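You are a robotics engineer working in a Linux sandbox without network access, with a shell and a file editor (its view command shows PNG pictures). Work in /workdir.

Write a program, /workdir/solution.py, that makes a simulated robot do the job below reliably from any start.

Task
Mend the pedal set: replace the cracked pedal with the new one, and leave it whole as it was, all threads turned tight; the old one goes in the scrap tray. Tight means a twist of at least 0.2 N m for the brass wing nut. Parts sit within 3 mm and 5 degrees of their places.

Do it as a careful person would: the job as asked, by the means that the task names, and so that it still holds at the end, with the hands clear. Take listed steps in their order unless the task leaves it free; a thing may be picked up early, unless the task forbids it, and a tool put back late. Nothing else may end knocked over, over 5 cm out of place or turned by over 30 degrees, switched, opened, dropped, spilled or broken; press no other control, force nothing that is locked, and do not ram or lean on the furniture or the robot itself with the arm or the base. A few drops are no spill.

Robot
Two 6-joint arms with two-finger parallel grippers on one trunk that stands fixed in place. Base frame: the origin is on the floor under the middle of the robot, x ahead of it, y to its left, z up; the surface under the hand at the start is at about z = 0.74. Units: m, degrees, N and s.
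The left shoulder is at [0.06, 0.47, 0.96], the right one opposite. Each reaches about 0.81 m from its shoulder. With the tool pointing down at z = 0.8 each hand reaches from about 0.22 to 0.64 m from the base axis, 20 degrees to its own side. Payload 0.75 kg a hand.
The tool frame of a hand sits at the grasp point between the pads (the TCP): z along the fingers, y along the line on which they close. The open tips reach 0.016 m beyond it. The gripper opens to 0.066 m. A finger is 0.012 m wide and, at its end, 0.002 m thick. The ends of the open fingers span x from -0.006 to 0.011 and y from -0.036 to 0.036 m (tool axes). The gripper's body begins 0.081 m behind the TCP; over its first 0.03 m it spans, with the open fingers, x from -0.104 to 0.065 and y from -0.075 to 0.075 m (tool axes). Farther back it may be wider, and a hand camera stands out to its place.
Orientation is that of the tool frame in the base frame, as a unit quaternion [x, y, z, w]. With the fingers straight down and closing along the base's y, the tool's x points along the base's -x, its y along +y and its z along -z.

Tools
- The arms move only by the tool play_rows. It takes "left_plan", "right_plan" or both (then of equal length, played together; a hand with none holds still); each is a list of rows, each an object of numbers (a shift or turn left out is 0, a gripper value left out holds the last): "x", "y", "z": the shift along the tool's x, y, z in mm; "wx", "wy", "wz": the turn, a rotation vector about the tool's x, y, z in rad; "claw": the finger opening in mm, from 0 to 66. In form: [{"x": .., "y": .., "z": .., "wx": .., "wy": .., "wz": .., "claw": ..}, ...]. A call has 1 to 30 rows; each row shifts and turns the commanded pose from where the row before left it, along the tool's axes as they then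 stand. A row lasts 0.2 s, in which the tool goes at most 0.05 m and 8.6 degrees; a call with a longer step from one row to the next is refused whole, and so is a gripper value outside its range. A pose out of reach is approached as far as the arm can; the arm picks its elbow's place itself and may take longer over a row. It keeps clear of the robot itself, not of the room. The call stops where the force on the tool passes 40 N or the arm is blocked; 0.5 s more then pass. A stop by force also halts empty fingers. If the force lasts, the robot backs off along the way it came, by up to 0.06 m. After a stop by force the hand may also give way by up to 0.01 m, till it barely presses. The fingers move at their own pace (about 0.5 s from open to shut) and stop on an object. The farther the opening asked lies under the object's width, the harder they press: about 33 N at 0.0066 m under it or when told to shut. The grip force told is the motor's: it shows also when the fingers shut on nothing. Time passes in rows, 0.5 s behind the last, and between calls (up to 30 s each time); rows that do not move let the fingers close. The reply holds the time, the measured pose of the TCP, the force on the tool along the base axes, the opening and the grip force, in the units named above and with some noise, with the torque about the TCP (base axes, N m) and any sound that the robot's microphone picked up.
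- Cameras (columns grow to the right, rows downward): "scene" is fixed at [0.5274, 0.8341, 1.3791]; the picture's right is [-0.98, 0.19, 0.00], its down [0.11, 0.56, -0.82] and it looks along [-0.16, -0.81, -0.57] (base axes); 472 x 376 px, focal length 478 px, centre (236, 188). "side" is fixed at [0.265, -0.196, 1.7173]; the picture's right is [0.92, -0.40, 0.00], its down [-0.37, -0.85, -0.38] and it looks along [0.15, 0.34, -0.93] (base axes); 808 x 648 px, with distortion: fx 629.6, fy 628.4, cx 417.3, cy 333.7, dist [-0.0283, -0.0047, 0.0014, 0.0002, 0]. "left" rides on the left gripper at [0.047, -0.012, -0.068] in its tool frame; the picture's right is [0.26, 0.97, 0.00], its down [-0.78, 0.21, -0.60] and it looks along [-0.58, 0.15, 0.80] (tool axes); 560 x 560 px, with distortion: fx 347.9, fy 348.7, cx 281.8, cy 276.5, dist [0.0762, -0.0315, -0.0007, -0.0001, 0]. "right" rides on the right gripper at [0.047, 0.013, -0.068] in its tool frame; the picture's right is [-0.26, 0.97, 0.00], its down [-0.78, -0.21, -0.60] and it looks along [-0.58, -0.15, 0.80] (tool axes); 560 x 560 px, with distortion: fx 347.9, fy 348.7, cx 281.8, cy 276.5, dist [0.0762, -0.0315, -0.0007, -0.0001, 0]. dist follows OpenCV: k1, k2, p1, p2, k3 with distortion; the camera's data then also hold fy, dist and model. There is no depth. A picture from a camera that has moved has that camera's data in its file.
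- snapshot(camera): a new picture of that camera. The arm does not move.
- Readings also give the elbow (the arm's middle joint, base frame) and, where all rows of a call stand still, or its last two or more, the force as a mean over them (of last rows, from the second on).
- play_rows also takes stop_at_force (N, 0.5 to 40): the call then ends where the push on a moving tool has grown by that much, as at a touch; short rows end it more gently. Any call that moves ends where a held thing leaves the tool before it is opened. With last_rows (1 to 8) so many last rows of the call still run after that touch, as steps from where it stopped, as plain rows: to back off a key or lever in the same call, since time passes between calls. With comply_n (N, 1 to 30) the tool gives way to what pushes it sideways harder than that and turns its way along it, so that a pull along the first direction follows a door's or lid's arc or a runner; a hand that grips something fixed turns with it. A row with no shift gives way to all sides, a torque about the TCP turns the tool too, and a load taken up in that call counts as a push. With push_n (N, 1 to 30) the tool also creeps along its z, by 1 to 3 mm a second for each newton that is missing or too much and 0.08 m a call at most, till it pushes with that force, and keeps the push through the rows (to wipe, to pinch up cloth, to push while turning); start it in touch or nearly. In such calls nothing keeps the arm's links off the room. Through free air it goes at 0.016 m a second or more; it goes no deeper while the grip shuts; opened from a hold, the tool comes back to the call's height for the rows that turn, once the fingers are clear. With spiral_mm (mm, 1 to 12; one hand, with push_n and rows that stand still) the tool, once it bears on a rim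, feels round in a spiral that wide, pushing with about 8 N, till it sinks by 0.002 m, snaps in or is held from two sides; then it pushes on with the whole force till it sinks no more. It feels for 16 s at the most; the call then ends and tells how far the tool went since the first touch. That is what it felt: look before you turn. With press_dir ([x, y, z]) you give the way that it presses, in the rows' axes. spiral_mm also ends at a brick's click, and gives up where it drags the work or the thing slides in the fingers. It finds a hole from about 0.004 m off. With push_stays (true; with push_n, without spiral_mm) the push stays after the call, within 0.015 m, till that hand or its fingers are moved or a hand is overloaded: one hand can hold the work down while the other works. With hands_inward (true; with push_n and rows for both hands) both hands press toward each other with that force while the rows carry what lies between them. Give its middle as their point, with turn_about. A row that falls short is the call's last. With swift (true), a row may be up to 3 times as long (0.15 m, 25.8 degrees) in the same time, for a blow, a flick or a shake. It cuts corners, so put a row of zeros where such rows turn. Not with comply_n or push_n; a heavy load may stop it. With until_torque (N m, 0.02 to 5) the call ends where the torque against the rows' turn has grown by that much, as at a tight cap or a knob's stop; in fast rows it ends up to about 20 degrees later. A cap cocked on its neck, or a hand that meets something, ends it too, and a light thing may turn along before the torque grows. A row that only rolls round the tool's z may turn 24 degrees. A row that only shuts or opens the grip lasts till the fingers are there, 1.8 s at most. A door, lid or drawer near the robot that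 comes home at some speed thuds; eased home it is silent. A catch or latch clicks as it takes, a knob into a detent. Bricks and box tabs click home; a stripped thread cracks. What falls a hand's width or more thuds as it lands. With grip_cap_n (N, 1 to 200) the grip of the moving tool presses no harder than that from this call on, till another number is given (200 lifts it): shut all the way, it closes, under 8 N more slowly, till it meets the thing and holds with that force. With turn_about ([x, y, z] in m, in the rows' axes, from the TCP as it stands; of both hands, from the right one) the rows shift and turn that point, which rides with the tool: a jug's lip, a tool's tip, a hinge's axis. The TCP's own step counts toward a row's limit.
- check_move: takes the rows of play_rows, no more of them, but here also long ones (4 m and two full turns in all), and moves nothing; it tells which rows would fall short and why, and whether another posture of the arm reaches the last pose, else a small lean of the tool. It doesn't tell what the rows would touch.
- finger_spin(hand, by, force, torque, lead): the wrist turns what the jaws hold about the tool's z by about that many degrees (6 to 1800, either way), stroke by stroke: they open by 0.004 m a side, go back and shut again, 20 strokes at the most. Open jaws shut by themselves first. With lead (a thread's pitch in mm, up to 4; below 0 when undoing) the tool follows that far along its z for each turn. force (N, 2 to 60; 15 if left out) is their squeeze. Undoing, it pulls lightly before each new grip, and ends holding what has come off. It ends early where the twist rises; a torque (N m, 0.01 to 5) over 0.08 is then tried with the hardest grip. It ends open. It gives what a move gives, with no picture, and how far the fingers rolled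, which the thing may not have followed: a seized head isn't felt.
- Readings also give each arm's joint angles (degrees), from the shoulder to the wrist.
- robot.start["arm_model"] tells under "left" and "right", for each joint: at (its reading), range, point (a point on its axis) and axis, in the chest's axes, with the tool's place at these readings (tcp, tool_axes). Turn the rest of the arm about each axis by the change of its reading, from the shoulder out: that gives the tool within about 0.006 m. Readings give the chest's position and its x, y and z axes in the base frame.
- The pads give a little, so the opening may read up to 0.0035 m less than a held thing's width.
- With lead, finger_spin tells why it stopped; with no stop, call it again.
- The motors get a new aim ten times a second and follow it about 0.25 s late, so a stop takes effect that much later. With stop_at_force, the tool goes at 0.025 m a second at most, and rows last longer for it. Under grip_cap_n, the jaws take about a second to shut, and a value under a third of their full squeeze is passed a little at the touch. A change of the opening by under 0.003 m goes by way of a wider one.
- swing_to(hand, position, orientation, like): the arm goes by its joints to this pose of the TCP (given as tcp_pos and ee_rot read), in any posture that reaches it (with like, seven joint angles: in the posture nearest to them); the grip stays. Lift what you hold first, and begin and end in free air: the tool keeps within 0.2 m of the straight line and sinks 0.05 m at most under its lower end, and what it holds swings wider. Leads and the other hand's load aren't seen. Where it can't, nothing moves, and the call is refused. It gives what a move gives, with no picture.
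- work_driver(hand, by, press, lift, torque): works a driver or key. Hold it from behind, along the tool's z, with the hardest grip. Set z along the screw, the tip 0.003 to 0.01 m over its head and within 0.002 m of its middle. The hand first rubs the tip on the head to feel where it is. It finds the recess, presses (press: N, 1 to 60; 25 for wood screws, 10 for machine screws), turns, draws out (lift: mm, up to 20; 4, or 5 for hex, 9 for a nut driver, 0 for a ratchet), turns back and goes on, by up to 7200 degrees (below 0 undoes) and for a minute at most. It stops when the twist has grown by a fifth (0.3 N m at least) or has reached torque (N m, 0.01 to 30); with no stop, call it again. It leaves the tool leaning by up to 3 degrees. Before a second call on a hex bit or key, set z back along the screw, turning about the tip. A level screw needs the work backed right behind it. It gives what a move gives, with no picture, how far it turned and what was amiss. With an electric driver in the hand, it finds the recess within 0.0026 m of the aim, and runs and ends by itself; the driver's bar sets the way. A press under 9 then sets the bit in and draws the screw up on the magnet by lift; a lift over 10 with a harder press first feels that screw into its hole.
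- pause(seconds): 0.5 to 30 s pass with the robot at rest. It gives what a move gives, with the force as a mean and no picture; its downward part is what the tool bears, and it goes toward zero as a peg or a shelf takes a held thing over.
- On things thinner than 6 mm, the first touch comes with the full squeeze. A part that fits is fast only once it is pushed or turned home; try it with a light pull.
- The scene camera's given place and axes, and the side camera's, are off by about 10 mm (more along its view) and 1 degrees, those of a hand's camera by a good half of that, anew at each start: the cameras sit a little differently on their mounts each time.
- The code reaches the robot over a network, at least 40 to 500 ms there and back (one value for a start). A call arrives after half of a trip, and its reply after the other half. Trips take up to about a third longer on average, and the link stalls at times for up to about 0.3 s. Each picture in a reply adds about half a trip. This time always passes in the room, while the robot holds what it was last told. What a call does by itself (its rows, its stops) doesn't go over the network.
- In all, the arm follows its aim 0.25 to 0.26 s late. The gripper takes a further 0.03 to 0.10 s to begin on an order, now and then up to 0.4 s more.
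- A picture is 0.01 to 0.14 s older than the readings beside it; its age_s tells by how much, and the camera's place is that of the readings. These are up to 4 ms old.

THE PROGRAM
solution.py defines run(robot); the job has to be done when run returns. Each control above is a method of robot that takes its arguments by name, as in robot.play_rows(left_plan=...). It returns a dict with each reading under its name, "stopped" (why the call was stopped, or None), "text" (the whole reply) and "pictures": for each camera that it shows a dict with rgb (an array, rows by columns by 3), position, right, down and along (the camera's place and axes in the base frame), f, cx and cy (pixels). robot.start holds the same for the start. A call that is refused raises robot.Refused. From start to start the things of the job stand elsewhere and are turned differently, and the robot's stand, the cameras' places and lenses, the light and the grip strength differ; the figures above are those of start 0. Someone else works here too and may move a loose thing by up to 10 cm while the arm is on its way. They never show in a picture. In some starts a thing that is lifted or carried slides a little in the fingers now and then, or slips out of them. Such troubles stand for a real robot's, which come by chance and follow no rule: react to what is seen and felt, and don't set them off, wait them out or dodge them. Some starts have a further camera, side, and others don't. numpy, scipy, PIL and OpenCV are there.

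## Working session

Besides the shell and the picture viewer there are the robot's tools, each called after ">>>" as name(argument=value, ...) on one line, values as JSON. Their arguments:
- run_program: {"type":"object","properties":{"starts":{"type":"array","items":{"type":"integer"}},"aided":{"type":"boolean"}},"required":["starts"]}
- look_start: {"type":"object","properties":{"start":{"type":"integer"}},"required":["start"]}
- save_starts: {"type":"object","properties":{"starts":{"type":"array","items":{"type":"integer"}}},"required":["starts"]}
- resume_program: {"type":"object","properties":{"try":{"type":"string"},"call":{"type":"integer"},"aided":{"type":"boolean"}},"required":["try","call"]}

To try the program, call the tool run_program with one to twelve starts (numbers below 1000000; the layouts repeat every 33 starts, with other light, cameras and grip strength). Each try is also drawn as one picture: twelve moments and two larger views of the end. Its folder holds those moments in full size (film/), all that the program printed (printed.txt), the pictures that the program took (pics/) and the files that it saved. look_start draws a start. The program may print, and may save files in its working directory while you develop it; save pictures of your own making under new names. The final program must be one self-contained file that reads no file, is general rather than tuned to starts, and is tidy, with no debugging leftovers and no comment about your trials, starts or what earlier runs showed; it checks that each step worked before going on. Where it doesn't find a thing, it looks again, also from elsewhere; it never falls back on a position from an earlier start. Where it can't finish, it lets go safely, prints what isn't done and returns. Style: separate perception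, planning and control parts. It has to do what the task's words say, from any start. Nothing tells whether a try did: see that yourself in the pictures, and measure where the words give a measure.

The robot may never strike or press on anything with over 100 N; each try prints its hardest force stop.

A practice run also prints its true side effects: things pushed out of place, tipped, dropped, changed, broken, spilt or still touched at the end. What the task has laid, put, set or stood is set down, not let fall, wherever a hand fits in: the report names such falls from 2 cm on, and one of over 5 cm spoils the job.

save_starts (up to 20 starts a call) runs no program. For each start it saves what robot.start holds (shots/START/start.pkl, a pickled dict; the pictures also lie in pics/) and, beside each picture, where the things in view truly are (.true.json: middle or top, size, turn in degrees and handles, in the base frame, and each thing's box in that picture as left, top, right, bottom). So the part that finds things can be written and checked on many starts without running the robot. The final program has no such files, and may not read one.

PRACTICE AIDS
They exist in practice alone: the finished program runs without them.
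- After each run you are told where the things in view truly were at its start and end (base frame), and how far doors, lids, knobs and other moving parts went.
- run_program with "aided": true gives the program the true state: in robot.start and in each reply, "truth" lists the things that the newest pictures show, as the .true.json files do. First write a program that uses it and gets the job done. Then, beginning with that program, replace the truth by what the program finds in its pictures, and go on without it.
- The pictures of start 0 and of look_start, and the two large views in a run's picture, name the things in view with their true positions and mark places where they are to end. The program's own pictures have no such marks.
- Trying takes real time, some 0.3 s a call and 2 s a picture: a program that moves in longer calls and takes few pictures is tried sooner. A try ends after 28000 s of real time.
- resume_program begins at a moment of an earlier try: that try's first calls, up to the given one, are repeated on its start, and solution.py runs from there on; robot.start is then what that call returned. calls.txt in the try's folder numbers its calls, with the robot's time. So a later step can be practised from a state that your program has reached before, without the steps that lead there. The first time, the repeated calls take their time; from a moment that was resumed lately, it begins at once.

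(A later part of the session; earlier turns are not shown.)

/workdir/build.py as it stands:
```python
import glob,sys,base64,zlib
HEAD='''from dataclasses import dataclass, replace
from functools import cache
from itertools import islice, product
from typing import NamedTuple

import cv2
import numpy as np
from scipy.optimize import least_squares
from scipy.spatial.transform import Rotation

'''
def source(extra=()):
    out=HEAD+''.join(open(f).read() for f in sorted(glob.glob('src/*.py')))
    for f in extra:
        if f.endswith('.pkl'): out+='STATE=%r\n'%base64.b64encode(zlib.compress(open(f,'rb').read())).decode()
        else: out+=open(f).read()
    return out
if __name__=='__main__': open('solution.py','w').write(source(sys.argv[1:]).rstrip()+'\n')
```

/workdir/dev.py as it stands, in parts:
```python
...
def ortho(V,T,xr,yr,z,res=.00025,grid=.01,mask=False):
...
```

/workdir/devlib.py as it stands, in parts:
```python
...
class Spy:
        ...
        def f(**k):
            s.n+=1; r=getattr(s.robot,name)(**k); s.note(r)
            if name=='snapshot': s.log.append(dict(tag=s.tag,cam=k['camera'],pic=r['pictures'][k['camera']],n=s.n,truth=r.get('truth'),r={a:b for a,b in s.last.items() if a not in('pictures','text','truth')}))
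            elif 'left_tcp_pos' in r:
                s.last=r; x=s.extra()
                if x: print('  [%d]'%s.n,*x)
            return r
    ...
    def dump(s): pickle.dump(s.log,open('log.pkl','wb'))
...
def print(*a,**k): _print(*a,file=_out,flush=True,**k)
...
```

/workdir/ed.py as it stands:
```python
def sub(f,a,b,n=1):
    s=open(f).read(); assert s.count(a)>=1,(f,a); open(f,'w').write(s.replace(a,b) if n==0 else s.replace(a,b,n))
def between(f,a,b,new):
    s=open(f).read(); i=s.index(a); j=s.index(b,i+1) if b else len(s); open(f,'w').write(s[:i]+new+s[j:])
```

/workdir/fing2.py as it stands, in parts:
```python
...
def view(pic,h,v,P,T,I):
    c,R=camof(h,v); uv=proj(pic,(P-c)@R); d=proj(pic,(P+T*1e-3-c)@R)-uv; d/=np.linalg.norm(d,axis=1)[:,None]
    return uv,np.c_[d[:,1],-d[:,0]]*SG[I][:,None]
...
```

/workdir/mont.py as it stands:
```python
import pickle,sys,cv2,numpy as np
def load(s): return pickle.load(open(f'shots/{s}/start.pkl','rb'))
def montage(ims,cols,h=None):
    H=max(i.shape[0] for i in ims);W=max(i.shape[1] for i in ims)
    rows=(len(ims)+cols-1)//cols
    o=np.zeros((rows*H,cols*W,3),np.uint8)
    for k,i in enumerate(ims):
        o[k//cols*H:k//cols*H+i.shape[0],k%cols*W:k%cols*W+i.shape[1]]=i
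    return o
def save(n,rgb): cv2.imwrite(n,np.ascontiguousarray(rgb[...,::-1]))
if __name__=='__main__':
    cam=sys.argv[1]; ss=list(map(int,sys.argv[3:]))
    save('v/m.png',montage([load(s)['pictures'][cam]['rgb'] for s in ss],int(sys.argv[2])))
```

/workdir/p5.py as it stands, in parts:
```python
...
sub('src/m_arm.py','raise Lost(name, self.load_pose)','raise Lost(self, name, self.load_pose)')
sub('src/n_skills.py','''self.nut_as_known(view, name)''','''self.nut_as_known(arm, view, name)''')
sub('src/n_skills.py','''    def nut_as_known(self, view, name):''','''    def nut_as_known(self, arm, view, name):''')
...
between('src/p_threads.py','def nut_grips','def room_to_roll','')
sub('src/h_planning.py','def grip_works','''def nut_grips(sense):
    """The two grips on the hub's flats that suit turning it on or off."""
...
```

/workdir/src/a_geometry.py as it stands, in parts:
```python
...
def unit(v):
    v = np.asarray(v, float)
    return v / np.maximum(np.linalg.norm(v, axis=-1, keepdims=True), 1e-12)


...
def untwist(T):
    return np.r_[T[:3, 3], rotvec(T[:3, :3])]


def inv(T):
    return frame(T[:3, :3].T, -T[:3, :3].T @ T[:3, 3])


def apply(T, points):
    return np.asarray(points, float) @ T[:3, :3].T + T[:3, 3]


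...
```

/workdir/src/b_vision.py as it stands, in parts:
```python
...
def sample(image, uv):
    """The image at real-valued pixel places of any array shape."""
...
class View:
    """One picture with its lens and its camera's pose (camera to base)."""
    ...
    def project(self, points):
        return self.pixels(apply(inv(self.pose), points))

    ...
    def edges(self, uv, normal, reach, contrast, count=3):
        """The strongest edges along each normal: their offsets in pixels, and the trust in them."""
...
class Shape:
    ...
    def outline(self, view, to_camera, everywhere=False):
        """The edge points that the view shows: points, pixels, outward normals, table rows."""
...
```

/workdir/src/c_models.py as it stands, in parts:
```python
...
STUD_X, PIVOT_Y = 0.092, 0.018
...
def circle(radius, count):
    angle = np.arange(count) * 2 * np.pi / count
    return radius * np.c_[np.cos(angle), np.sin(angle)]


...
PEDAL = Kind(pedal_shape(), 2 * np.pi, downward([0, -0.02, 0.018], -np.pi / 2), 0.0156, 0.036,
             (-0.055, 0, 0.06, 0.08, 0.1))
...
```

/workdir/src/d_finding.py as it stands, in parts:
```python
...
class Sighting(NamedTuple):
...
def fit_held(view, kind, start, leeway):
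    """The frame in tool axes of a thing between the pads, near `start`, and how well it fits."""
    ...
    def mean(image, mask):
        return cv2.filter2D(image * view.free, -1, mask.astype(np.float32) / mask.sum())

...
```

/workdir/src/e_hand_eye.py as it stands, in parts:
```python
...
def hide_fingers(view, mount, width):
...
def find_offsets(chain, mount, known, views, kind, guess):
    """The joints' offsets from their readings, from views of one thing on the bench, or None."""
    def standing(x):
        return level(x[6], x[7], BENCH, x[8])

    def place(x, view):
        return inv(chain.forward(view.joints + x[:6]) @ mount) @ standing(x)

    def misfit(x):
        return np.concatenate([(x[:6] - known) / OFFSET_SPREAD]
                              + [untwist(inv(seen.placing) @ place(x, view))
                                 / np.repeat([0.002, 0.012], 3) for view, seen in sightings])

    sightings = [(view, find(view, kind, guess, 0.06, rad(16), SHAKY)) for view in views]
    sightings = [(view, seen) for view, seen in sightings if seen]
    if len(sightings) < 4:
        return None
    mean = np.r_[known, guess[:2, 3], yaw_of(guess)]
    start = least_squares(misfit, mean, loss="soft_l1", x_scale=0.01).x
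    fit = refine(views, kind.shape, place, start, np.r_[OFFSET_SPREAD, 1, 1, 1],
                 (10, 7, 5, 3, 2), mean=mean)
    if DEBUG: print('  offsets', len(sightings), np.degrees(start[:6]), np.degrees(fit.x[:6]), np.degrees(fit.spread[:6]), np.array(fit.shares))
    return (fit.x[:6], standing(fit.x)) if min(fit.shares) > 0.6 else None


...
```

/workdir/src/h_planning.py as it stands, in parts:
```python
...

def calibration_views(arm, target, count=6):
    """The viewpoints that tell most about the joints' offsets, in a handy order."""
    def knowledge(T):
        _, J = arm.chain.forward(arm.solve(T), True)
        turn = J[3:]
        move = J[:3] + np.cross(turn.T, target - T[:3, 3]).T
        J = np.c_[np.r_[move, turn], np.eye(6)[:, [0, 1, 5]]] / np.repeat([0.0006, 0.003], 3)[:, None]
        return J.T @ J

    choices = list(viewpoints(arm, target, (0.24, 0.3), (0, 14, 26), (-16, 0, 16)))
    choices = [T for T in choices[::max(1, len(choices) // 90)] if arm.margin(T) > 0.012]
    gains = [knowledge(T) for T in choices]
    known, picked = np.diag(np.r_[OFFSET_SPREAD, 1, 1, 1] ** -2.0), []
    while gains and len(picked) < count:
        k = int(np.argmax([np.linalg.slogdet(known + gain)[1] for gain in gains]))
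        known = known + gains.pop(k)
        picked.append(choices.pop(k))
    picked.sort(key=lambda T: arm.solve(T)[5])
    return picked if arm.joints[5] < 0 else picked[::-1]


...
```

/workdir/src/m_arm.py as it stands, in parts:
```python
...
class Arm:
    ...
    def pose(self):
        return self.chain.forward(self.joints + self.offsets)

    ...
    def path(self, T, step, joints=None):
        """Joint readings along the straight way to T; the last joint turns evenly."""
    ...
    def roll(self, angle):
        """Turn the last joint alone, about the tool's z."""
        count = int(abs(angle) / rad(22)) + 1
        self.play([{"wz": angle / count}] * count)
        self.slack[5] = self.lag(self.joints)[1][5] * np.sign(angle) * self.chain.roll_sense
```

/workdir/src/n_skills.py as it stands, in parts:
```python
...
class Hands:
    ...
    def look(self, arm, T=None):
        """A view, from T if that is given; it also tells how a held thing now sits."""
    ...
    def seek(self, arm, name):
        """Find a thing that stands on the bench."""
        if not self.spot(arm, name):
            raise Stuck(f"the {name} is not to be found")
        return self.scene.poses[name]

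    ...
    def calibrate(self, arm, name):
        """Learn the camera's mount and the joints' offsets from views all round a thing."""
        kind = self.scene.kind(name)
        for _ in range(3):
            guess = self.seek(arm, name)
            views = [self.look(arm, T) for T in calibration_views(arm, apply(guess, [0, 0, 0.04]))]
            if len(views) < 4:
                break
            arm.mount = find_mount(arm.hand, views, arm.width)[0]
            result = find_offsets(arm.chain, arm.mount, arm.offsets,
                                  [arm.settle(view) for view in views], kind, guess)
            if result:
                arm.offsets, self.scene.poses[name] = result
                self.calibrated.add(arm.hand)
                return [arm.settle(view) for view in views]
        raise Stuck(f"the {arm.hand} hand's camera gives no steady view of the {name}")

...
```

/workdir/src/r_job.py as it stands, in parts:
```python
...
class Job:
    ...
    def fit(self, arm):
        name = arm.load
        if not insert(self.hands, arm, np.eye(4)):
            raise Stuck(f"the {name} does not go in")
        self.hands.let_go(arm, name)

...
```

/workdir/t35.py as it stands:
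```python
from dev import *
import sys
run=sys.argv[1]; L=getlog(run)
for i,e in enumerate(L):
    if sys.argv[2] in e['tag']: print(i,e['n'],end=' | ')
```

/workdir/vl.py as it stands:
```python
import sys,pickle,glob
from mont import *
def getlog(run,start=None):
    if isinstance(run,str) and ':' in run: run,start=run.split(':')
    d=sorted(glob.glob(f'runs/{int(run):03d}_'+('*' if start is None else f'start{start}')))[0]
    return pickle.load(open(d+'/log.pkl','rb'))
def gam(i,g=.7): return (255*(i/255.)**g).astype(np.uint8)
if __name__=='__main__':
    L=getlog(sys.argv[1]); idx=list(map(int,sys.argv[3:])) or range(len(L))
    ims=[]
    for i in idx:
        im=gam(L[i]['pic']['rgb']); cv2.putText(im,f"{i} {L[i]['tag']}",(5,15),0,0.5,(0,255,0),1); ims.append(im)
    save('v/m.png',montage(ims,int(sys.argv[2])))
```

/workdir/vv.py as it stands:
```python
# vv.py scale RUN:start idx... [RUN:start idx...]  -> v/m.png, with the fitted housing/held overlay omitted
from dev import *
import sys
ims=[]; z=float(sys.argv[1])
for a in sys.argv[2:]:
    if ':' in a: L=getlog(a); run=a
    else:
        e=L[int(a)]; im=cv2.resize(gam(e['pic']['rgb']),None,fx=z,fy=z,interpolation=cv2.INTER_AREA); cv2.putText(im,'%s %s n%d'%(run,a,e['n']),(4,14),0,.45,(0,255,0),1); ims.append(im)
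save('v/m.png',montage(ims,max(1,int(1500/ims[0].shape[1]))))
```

View /workdir/v/m.png

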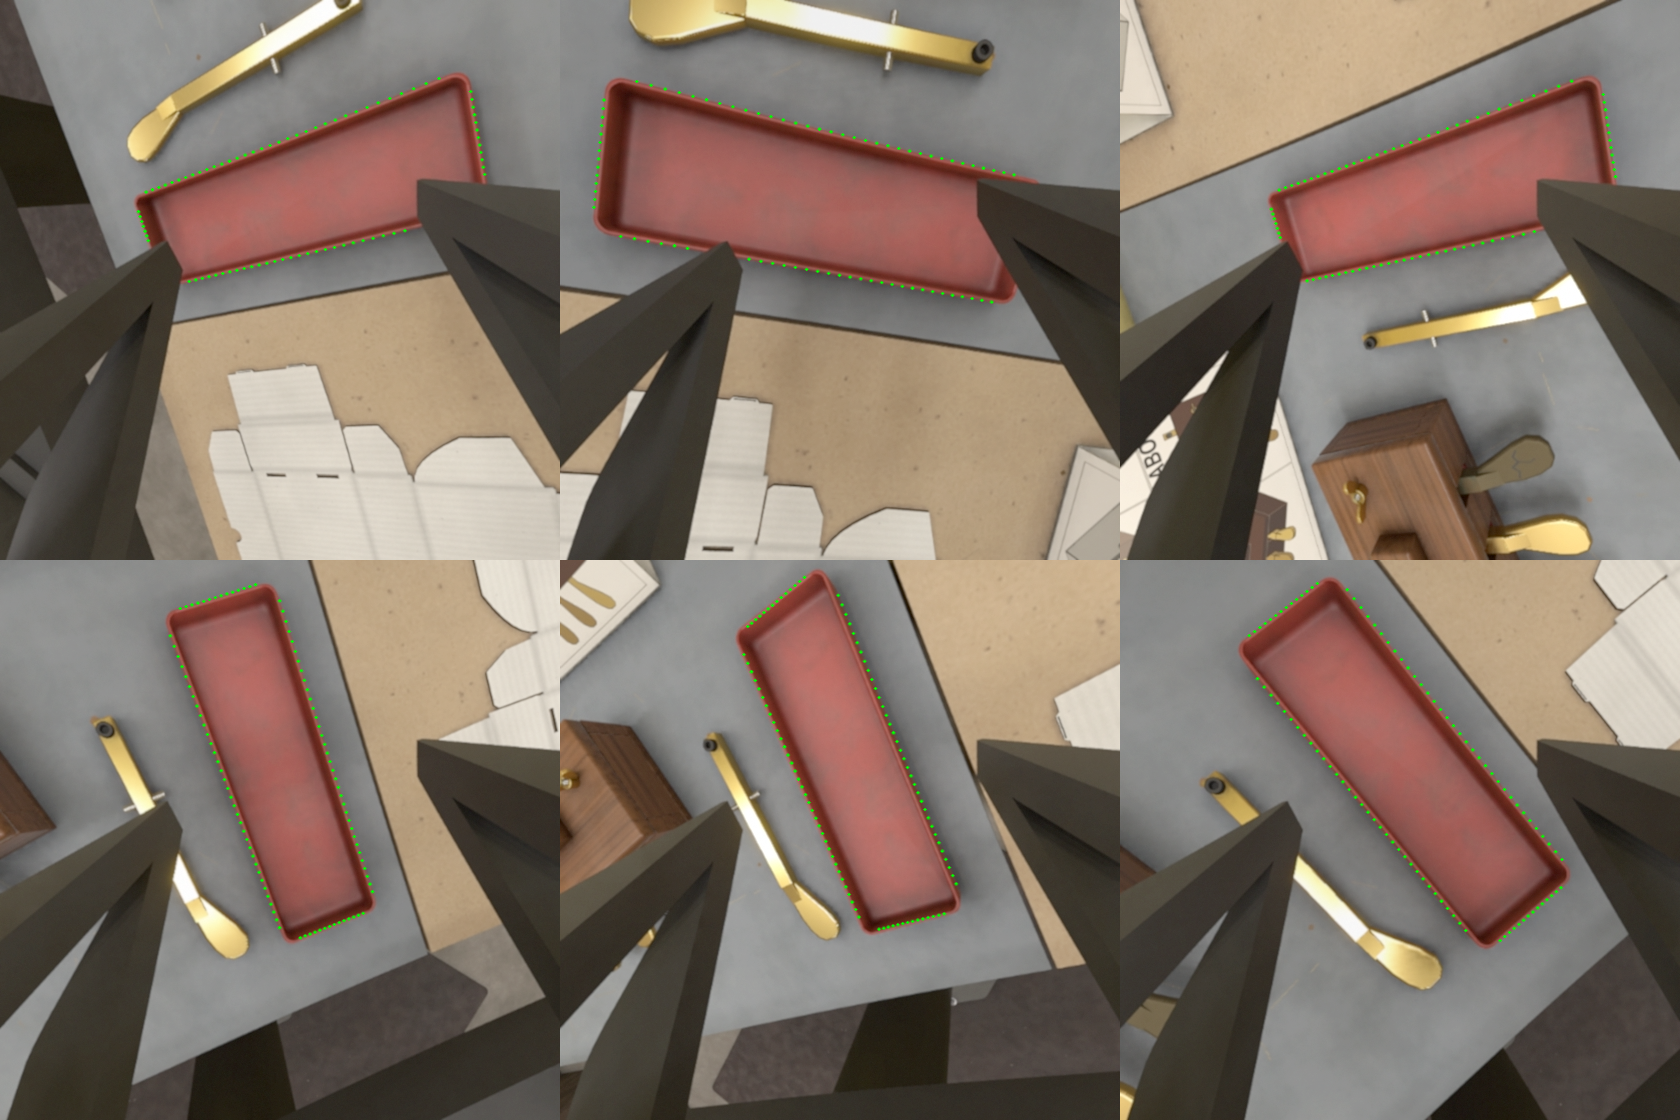

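```bash
cd /workdir; python3 - <<'E'
from ed import *
sub('src/e_hand_eye.py',"return (fit.x[:6], standing(fit.x)) if min(fit.shares) > 0.6 else None","steady = np.mean(np.array(fit.shares) > 0.6) >= 0.8\n    return (fit.x[:6], standing(fit.x)) if steady else None")
sub('src/n_skills.py',"""        for _ in range(3):
            guess = self.seek(arm, name)
            views = [self.look(arm, T) for T in calibration_views(arm, apply(guess, [0, 0, 0.04]))]""","""        for count in (6, 7, 10, 10):
            guess = self.seek(arm, name)
            views = [self.look(arm, T)
                     for T in calibration_views(arm, apply(guess, [0, 0, 0.04]), count)]""")
sub('src/h_planning.py',"def calibration_views(arm, target, count=6):","def calibration_views(arm, target, count):")
E
python3 t35.py 36:26 put_in_newp; cat devlib.py | head -70
```

```text
63 449 | 64 451 | 65 455 | 66 456 | 67 469 | 68 471 | 69 473 | 70 476 | 71 486 | 72 488 | 73 538 | # ---- dev only ----
import pickle,base64,zlib
np.set_printoptions(precision=2,suppress=True,linewidth=200)
class Spy:
    """counts calls, logs pictures"""
    def __init__(s,robot,n=0): s.robot=robot; s.start=robot.start; s.n=n; s.log=[]; s.last=robot.start; s.Refused=robot.Refused; s.truth={}; s.tag=''; s.note(robot.start)
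    def note(s,r):
        new={}
        for t in r.get('truth') or []: new.setdefault(t['name'],[]).append(t)
        s.truth.update(new)
    def __getattr__(s,name):
        if name.startswith('__'): raise AttributeError(name)
        def f(**k):
            s.n+=1; r=getattr(s.robot,name)(**k); s.note(r)
            if name=='snapshot': s.log.append(dict(tag=s.tag,cam=k['camera'],pic=r['pictures'][k['camera']],n=s.n,truth=r.get('truth'),r={a:b for a,b in s.last.items() if a not in('pictures','text','truth')}))
            elif 'left_tcp_pos' in r:
                s.last=r; x=s.extra()
                if x: print('  [%d]'%s.n,*x)
            return r
        return f
    def extra(s): return [l for l in s.last['text'].split('\n') if l.strip() and not l.startswith(('left_','right_','chest','t:','left joints','right joints','stops so far'))]
    def dump(s): pickle.dump(s.log,open('log.pkl','wb'))
    def T(s,name,k=0):
        t=s.truth[name][k]; return level(*t['centre'][:2],BENCH,rad(t['yaw']))
    def tell(s,*names):
        for n in names:
            for t in s.truth.get(n,[]): print('    truth',n,t.get('centre'),t.get('size'),t.get('yaw'),t.get('tilt'),t.get('foot_top_z'))
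_look=Arm.look
def _logged(self):
    v=_look(self); self.robot.log[-1].update(joints=v.joints,width=v.width,offsets=self.offsets.copy(),mount=self.mount.copy(),tool=v.tool); return v
Arm.look=_logged
class _P(pickle.Pickler):
    def persistent_id(s,o): return 'robot' if isinstance(o,Spy) else None
    def reducer_override(s,o):
        if isinstance(o,type) and globals().get(o.__name__) is o and o.__module__==Spy.__module__: return (eval,('__import__("builtins")._G["%s"]'%o.__name__,))
        return NotImplemented
class _U(pickle.Unpickler):
    def persistent_load(s,i): return s.spy
import builtins,io; builtins._G=globals()
def checkpoint(spy,state,name):
    with open(f'state_{name}.pkl','wb') as f: _P(f).dump((spy.n,spy.truth,state))
    print('CHECKPOINT',name,'call',spy.n)
def restore(spy):
    u=_U(io.BytesIO(zlib.decompress(base64.b64decode(STATE)))); u.spy=spy; spy.n,t,state=u.load(); t.update(spy.truth); spy.truth=t
    for A in state.hands.arms.values(): A.__dict__.setdefault('blocked',[])
    return state
def show(A,tag='',H=np.eye(4)):
    T=inv(H)@A.pose; print(tag,'p',T[:3,3]*1e3,'z',np.degrees(T[:2,2]),'yaw %.1f'%np.degrees(np.arctan2(-T[1,0],-T[0,0])),'F',A.force,'T',A.torque,'w',A.width)
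DEBUG=2
_out=open('trace.txt','w'); _print=print
def print(*a,**k): _print(*a,file=_out,flush=True,**k)
def stages(robot,names,first=None):
    R=Spy(robot); import time
    try:
        J=restore(R) if 'STATE' in globals() else Job(R)
        for name,f in names:
            print('==',name,'call',R.n,'t %.0f'%R.last['t'],'cpu %.0f'%time.process_time()); R.tag=name; f(J)
            if name[0]!='_': checkpoint(R,J,name)
        _print('done',R.n,'t %.0f'%R.last['t'])
    except Exception as e:
        import traceback; print(traceback.format_exc()[-900:]); _print('FAILED',R.tag,R.n,repr(e)[:150])
    finally: R.dump()
```

```bash
cd /workdir; python3 vv.py 0.89 36:26 66 67 69 70 71 73
```

```text
(no output)
```

View /workdir/v/m.png

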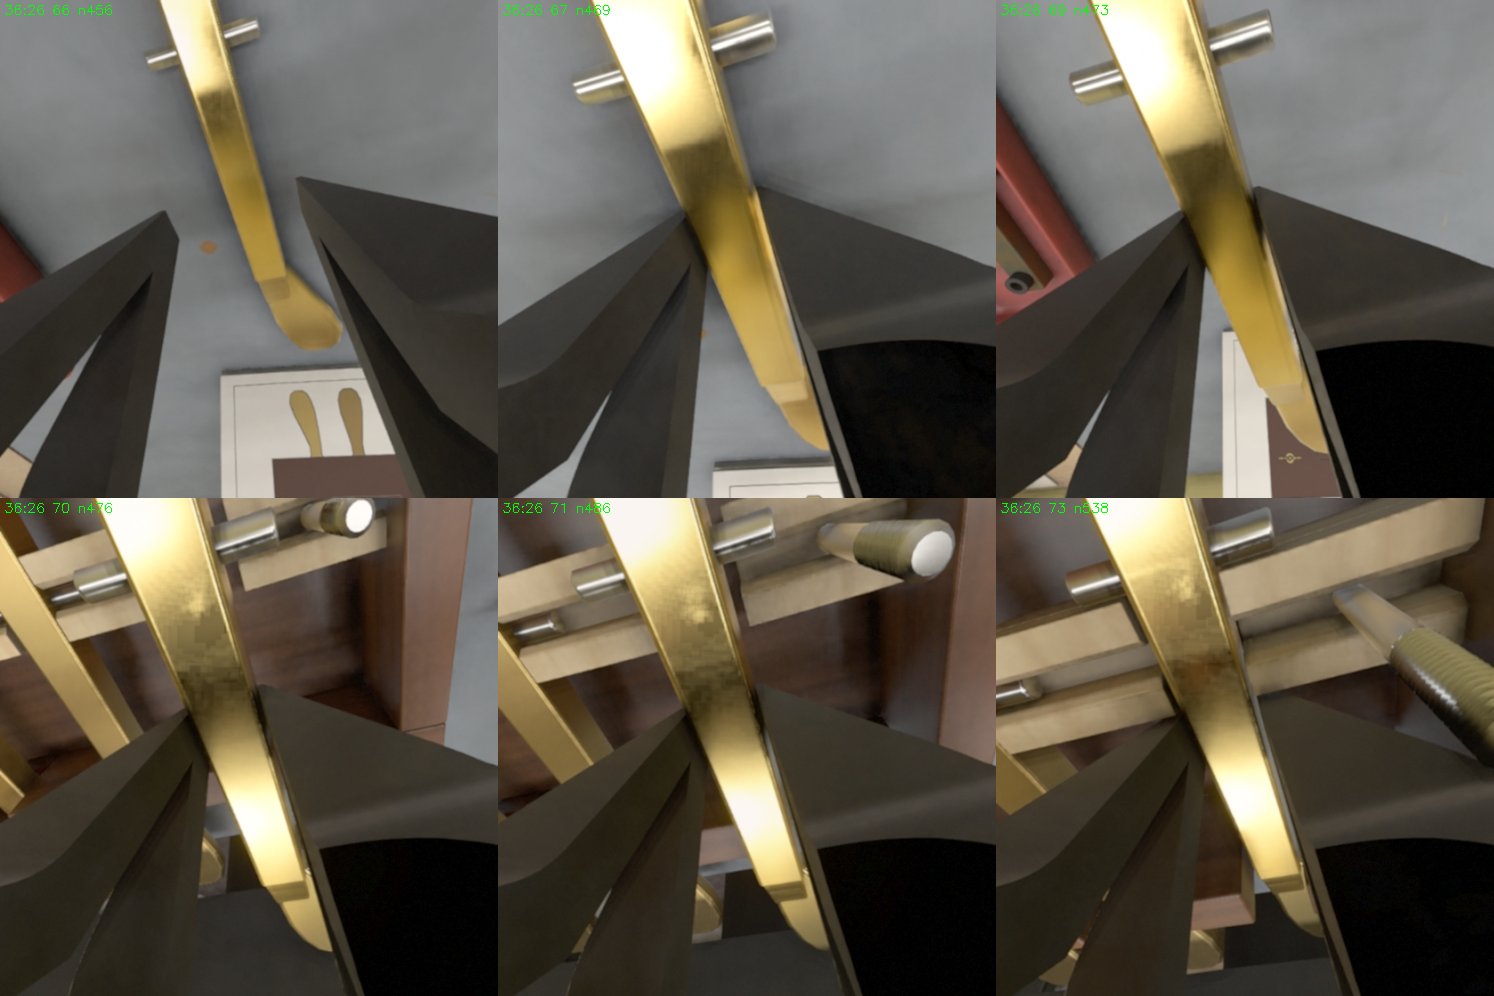

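```bash
cd /workdir; cat > t43.py <<'E'
from dev import *
import sys
DEBUG=1
ims=[]
for a in sys.argv[1:]:
    if ':' in a: run=a; continue
    v=views(run,[int(a)])[0]
    ex=inv(PEDAL.grip)
    T,fit=fit_held(v,PEDAL,ex,0.001)
    print(a,fit.share,fit.count,untwist(T@inv(ex))*1e3)
    P,uv,n,t=PEDAL.shape.outline(v,fit.placings[0]); off,st=v.edges(uv,n,2,t[:,12:15]); hit=((abs(off)<1.2)&(st>0)).any(1)
    im=cv2.resize(gam(v.rgb),None,fx=1.4,fy=1.4)
    for p,h in zip(uv,hit): cv2.circle(im,tuple(np.round((p+.5)*1.4-.5).astype(int).tolist()),2,(0,255,0) if h else (255,0,0),-1)
    ims.append(im[:,60:-180])
save('v/m.png',montage(ims,3))
E
python3 t43.py 36:26 67 70 73 36:31 $(python3 t35.py 36:31 put_in_newp | tr '|' '\n' | awk 'NR==5||NR==9||NR==11{print $1}')
```

```text
67 0.7361111111111112 53 [ 0.315  0.034 -2.525 -0.386 -6.772 -3.07 ]
70 0.7361111111111112 53 [  0.364   0.061  -2.694   0.176 -15.361  -1.424]
73 0.6285714285714286 44 [  0.237   0.208  -2.284  -0.46   12.953 -13.402]
59 0.6301369863013698 46 [  0.189   0.103  -1.136   0.524 -14.979  -7.465]
63 0.7361111111111112 53 [-1.071 -0.003 -0.479 -1.545 66.453 -2.711]
65 0.2777777777777778 20 [-0.67  -0.025  2.074  0.761  1.272 -1.769]
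```

View /workdir/v/m.png

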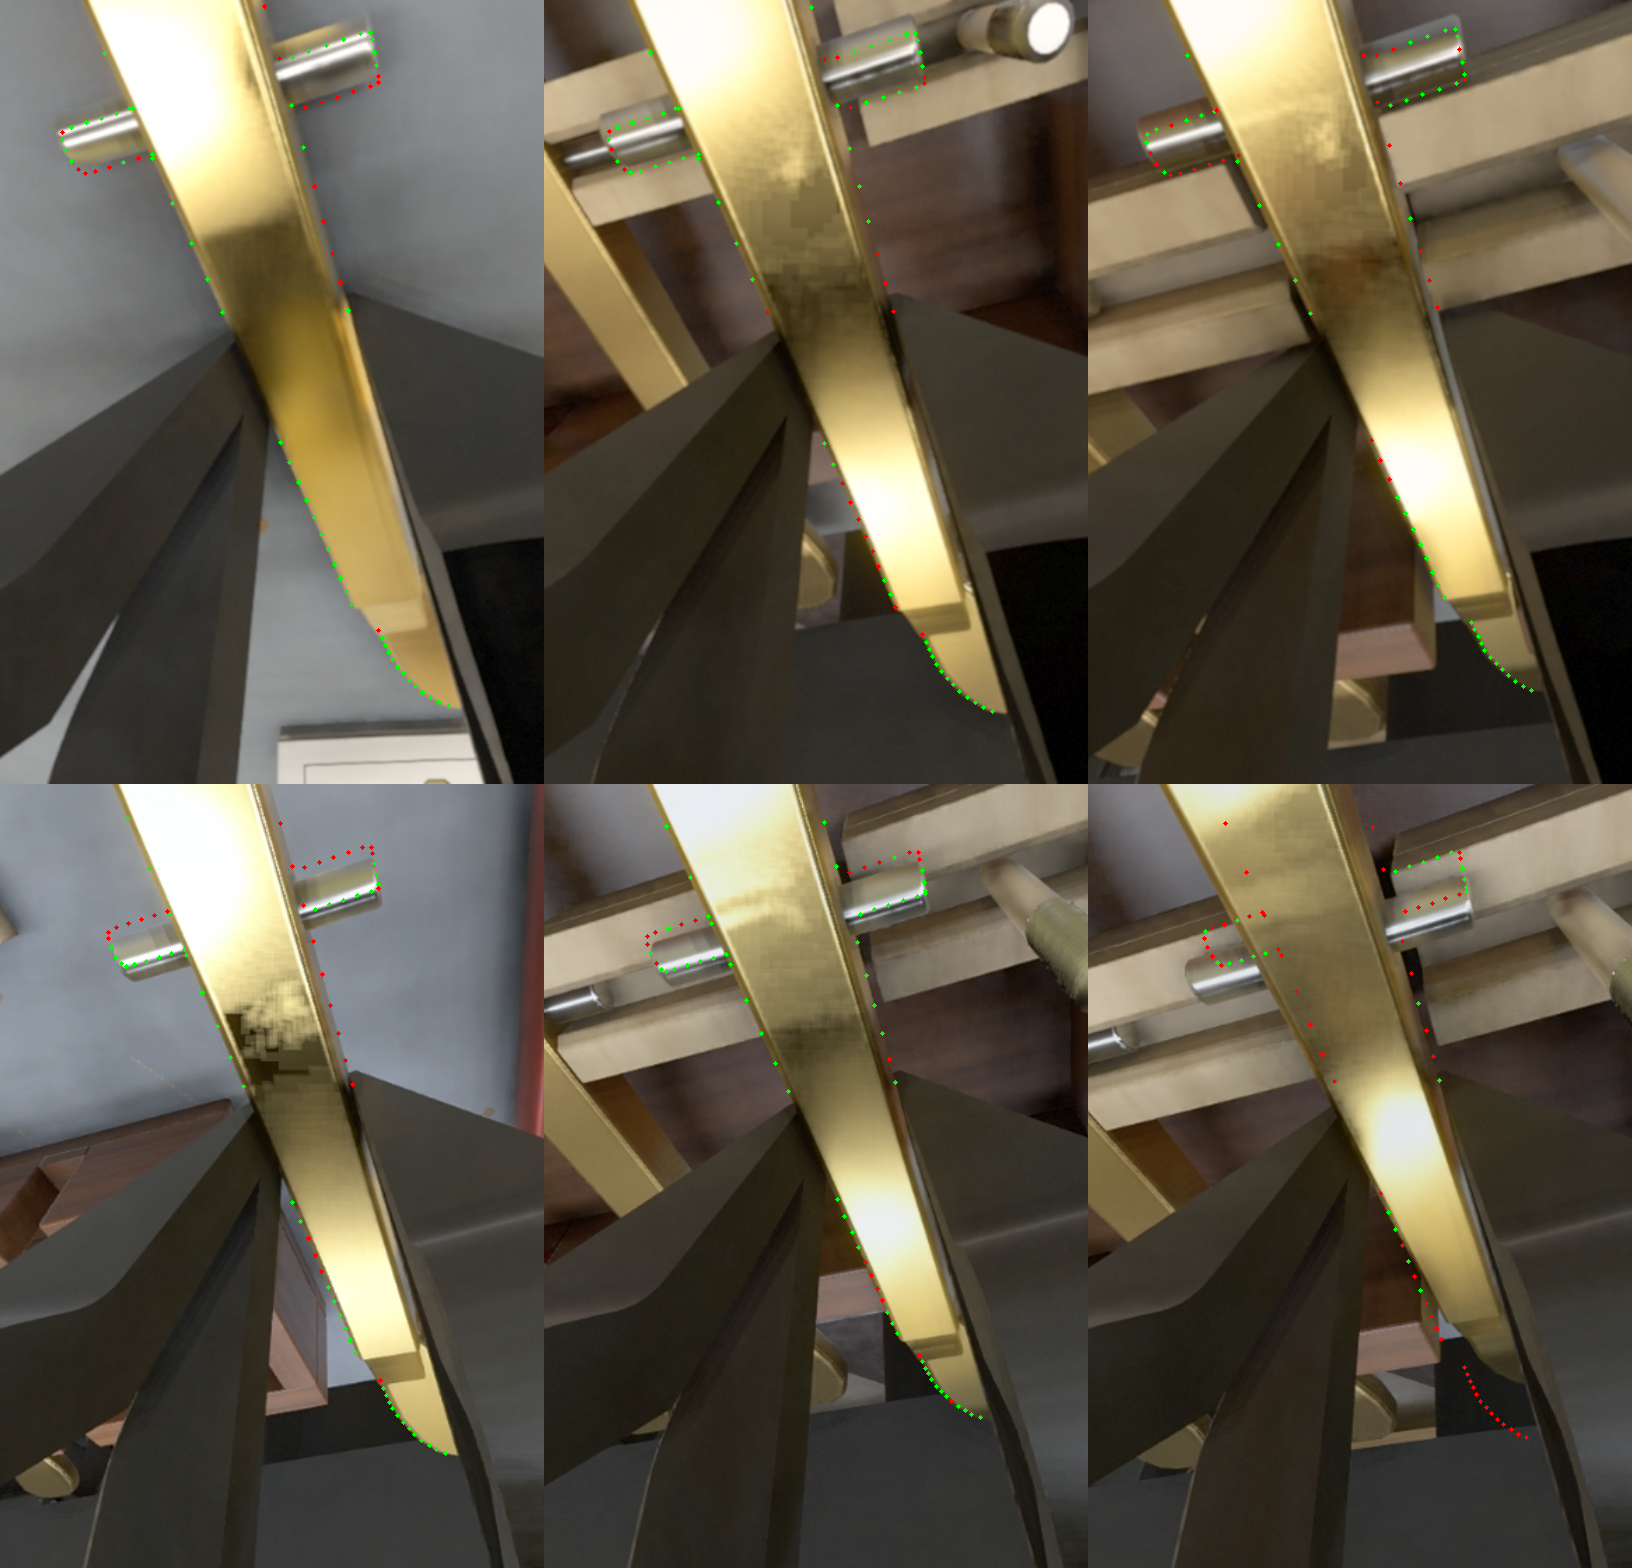

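```bash
cd /workdir; cat vl.py | head -20; cat > t44.py <<'E'
from dev import *
import os
out=[]
for d in sorted(glob.glob('runs/0[23]*')):
    if int(d[5:8])<27 or not os.path.exists(d+'/log.pkl'): continue
    L=pickle.load(open(d+'/log.pkl','rb')); run=d[5:8].lstrip('0')+':'+d.split('start')[1]
    k=0
    for i,e in enumerate(L):
        if 'tool' in e and abs(e['width']-.0157)<.0015 and ('pedal' in e['tag'] or 'arrange' in e['tag']):
            out.append(dict(run=run,i=i,**{k:e[k] for k in('tag','cam','pic','n','tool','width','mount','joints')})); k+=1
    print(run,k,end='; ')
pickle.dump(out,open('inhand.pkl','wb')); print(len(out))
from collections import Counter; print(Counter((e['tag'],e['cam']) for e in out))
E
python3 t44.py
```

```text
import sys,pickle,glob
from mont import *
def getlog(run,start=None):
    if isinstance(run,str) and ':' in run: run,start=run.split(':')
    d=sorted(glob.glob(f'runs/{int(run):03d}_'+('*' if start is None else f'start{start}')))[0]
    return pickle.load(open(d+'/log.pkl','rb'))
def gam(i,g=.7): return (255*(i/255.)**g).astype(np.uint8)
if __name__=='__main__':
    L=getlog(sys.argv[1]); idx=list(map(int,sys.argv[3:])) or range(len(L))
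    ims=[]
    for i in idx:
        im=gam(L[i]['pic']['rgb']); cv2.putText(im,f"{i} {L[i]['tag']}",(5,15),0,0.5,(0,255,0),1); ims.append(im)
    save('v/m.png',montage(ims,int(sys.argv[2])))
27:0 10; 27:1 10; 27:24 13; 28:10 0; 28:11 2; 28:2 8; 28:3 6; 28:5 10; 28:7 0; 28:8 2; 28:9 8; 29:10 6; 29:12 8; 29:14 8; 29:15 10; 29:16 8; 29:17 8; 29:24 2; 29:7 8; 29:8 2; 29:9 8; 30:10 9; 30:11 29; 30:16 11; 30:18 14; 30:19 8; 30:20 12; 30:21 9; 30:22 13; 30:23 3; 30:24 0; 30:25 9; 30:8 12; 31:8 0; 32:8 0; 33:8 0; 34:8 0; 35:8 0; 36:16 17; 36:19 14; 36:23 15; 36:24 16; 36:26 11; 36:27 16; 36:29 0; 36:30 10; 36:31 42; 36:32 18; 425
Counter({('put_in_newpedal', 'right'): 202, ('scrap_pedal', 'right'): 132, ('arrange', 'right'): 91})
```

```bash
cd /workdir; cat > t45.py <<'E'
from dev import *
D=pickle.load(open('inhand.pkl','rb'))
def mk(e):
    V=View(e['pic']); V.e=e; V.tool=e['tool']; V.joints=e['joints']; V.width=e['width']; V.pose=e['tool']@e['mount']; V.mount=e['mount']; hide_fingers(V,e['mount'],e['width']); return V
if __name__=='__main__':
    ims=[]; from itertools import groupby
    for run,g in groupby([e for e in D if e['tag']=='put_in_newpedal'],key=lambda e:e['run']):
        g=list(g)
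        for e in (g[1],g[-1]):
            V=mk(e); im=ortho(V,V.tool@inv(PEDAL.grip),(-.028,.028),(.002,.032),.006,res=.00023,grid=0)
            cv2.putText(im,'%s %d'%(run,e['i']),(80,12),0,.4,(255,0,0),1); ims.append(im)
    save('v/m.png',montage(ims,6))
E
python3 t45.py
```

```text
(no output)
```

View /workdir/v/m.png

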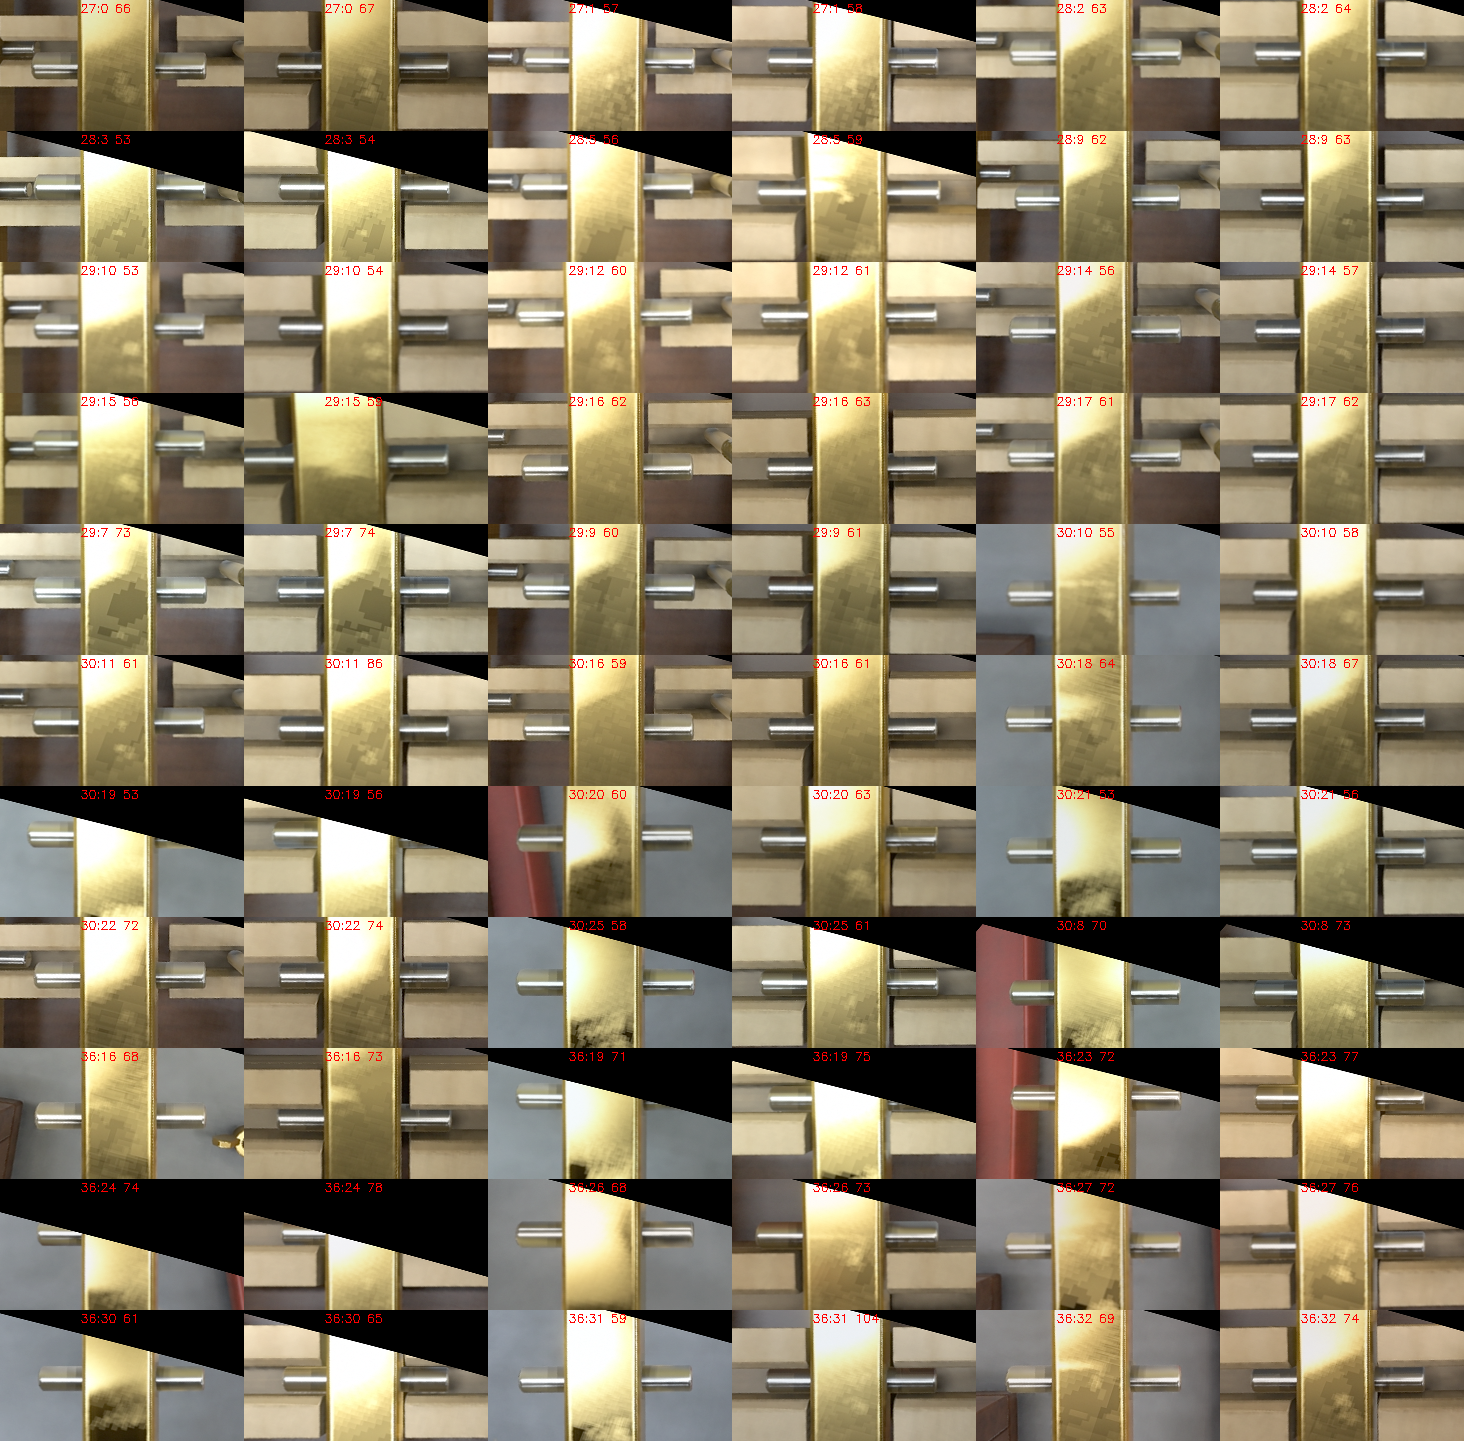

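```bash
cd /workdir; cat > t46.py <<'E'
from t45 import *
from itertools import groupby
def pin_offset(view, pose, full=False):
    """How far along its shank a pedal is from the pose, or None: the pins each show a white streak."""
    step = 0.0002
    y = np.arange(-0.018, 0.018, step)
    axis = np.array([0, PIVOT_Y, 0.006])
    to_eye = unit(apply(inv(pose), view.pose[:3, 3]) - axis)
    streak = axis + 0.0027 * unit((to_eye + pose[2, :3]) * [0, 1, 1])
    def ridge(xs):
        points = streak + np.stack(np.broadcast_arrays(np.array(xs)[:, None], y, 0), -1)
        uv = view.project(apply(pose, points))
        blue = np.log(sample(view.image[..., 2], uv) + 30).mean(0)[None]
        fine = cv2.GaussianBlur(blue, (0, 0), 0.0003 / step)[0]
        k = round(0.0013 / step)
        r = fine - np.maximum(np.roll(fine, k), np.roll(fine, -k))
        seen = cv2.erode(sample(view.free, uv).min(0)[None], np.ones((1, 2 * k + 1)))[0] > 0.9
        return np.where(seen, r, np.nan)
    xs = np.linspace(0.012, 0.0165, 6)
    R = np.array([ridge(-xs), ridge(xs)])
    R[:, :8] = R[:, -8:] = np.nan
    score = np.where(np.isnan(R).any(0), 0.6 * np.nan_to_num(R).sum(0), np.nan_to_num(R).min(0))
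    b = score.argmax(); rest = score[abs(y - y[b]) > 0.002].max()
    return y[b], score[b], rest
if __name__=='__main__':
  for (run,tag),g in groupby(D,key=lambda e:(e['run'],e['tag'])):
    if tag!='put_in_newpedal': continue
    print(run,end=' ')
    for e in list(g)[:11]:
        V=mk(e); print('%.1f(%d,%d)'%tuple(np.array(pin_offset(V,V.tool@inv(PEDAL.grip)))*[1e3,100,100]),end=' ')
    print()
E
python3 t46.py
```

```text
27:0 -1.6(44,0) -4.8(47,37) -1.0(91,0) 
27:1 0.6(51,0) -0.0(44,1) -0.0(74,1) 
28:2 1.6(21,4) 1.6(25,15) 1.8(77,1) 
28:3 1.2(64,0) 1.0(53,4) 1.2(98,0) 
28:5 1.4(60,0) 1.2(47,1) 0.4(56,19) 0.4(41,1) 0.2(90,1) 
28:9 -1.6(53,1) -1.6(38,1) -1.4(102,1) 
29:10 -1.0(41,0) -0.8(46,24) -1.0(89,1) 
29:12 2.0(19,1) 2.0(32,2) 1.8(74,0) 
29:14 -1.8(41,1) -1.6(42,2) -1.4(88,1) 
29:15 2.2(53,1) 2.2(49,2) -1.0(18,3) -1.2(23,0) -1.0(32,0) 
29:16 -3.2(45,0) -3.0(49,0) -3.2(75,0) 
29:17 0.6(35,0) -0.2(40,31) -0.2(85,0) 
29:7 -1.4(29,2) -1.4(35,22) -1.2(79,1) 
29:9 -0.0(44,0) -0.8(41,40) -0.6(104,1) 
30:10 -2.0(39,0) -2.0(39,0) -2.0(43,2) -2.0(44,1) -1.8(91,1) 
30:11 -1.2(55,0) -1.2(53,17) -1.6(53,1) -1.6(48,7) -3.2(52,3) -5.8(40,18) -3.8(6,2) -3.6(12,1) -3.4(11,0) -3.4(12,0) -10.6(4,3) 
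30:16 -2.8(45,0) -2.8(52,1) -2.8(51,2) -2.6(99,1) 
30:18 -1.0(50,0) -1.0(49,0) -0.6(47,5) -0.8(50,2) -0.6(76,0) 
30:19 2.4(22,1) 2.4(22,1) 2.8(29,7) 2.8(23,6) 2.8(58,0) 
30:20 2.4(16,0) 2.2(12,0) 1.8(33,2) 1.8(36,1) 1.8(78,1) 
30:21 -1.0(66,0) -1.0(67,0) -0.8(49,40) -0.8(48,0) -1.0(71,0) 
30:22 1.0(27,0) 0.4(38,26) 0.4(36,2) 0.6(73,0) 
30:25 -1.2(69,0) -1.2(71,0) -0.8(45,36) -0.8(50,0) -1.0(74,1) 
30:8 -3.2(65,0) -3.4(66,0) -3.2(52,4) -3.2(46,5) -3.2(78,0) 
36:16 -1.8(50,0) -1.8(49,0) -1.6(51,0) -2.0(58,1) -2.2(50,4) -2.2(54,1) -2.0(83,0) 
36:19 2.6(19,0) 2.4(23,2) 2.4(22,0) 2.2(24,1) 2.2(17,3) 2.4(53,0) 
36:23 2.8(36,0) 2.8(40,0) 2.8(38,0) 2.4(48,1) 2.4(47,2) 2.4(46,1) 2.4(93,0) 
36:24 -18.0(0,0) -2.4(0,0) -3.2(0,0) -2.6(5,1) -2.0(5,0) -13.0(2,1) 
36:26 1.6(37,2) 1.6(40,1) 1.6(39,1) 1.2(48,1) 1.2(47,11) 1.2(52,16) 1.0(77,0) 
36:27 -1.4(35,0) -1.4(40,0) -1.4(40,0) -1.2(50,17) -1.2(46,2) -1.2(85,2) 
36:30 -2.0(40,0) -2.0(59,3) -1.8(39,11) -1.6(42,2) -1.8(44,0) -1.8(91,0) 
36:31 -2.0(54,1) -2.0(57,1) -2.0(56,0) -1.8(53,40) -2.4(54,7) -2.4(54,1) -2.4(54,24) -4.2(58,18) -7.0(26,1) 2.6(2,2) -4.8(6,2) 
36:32 -1.8(31,0) -2.0(40,2) -2.0(39,1) -1.8(45,4) -1.8(48,1) -2.0(48,3) -1.6(87,1) 
```

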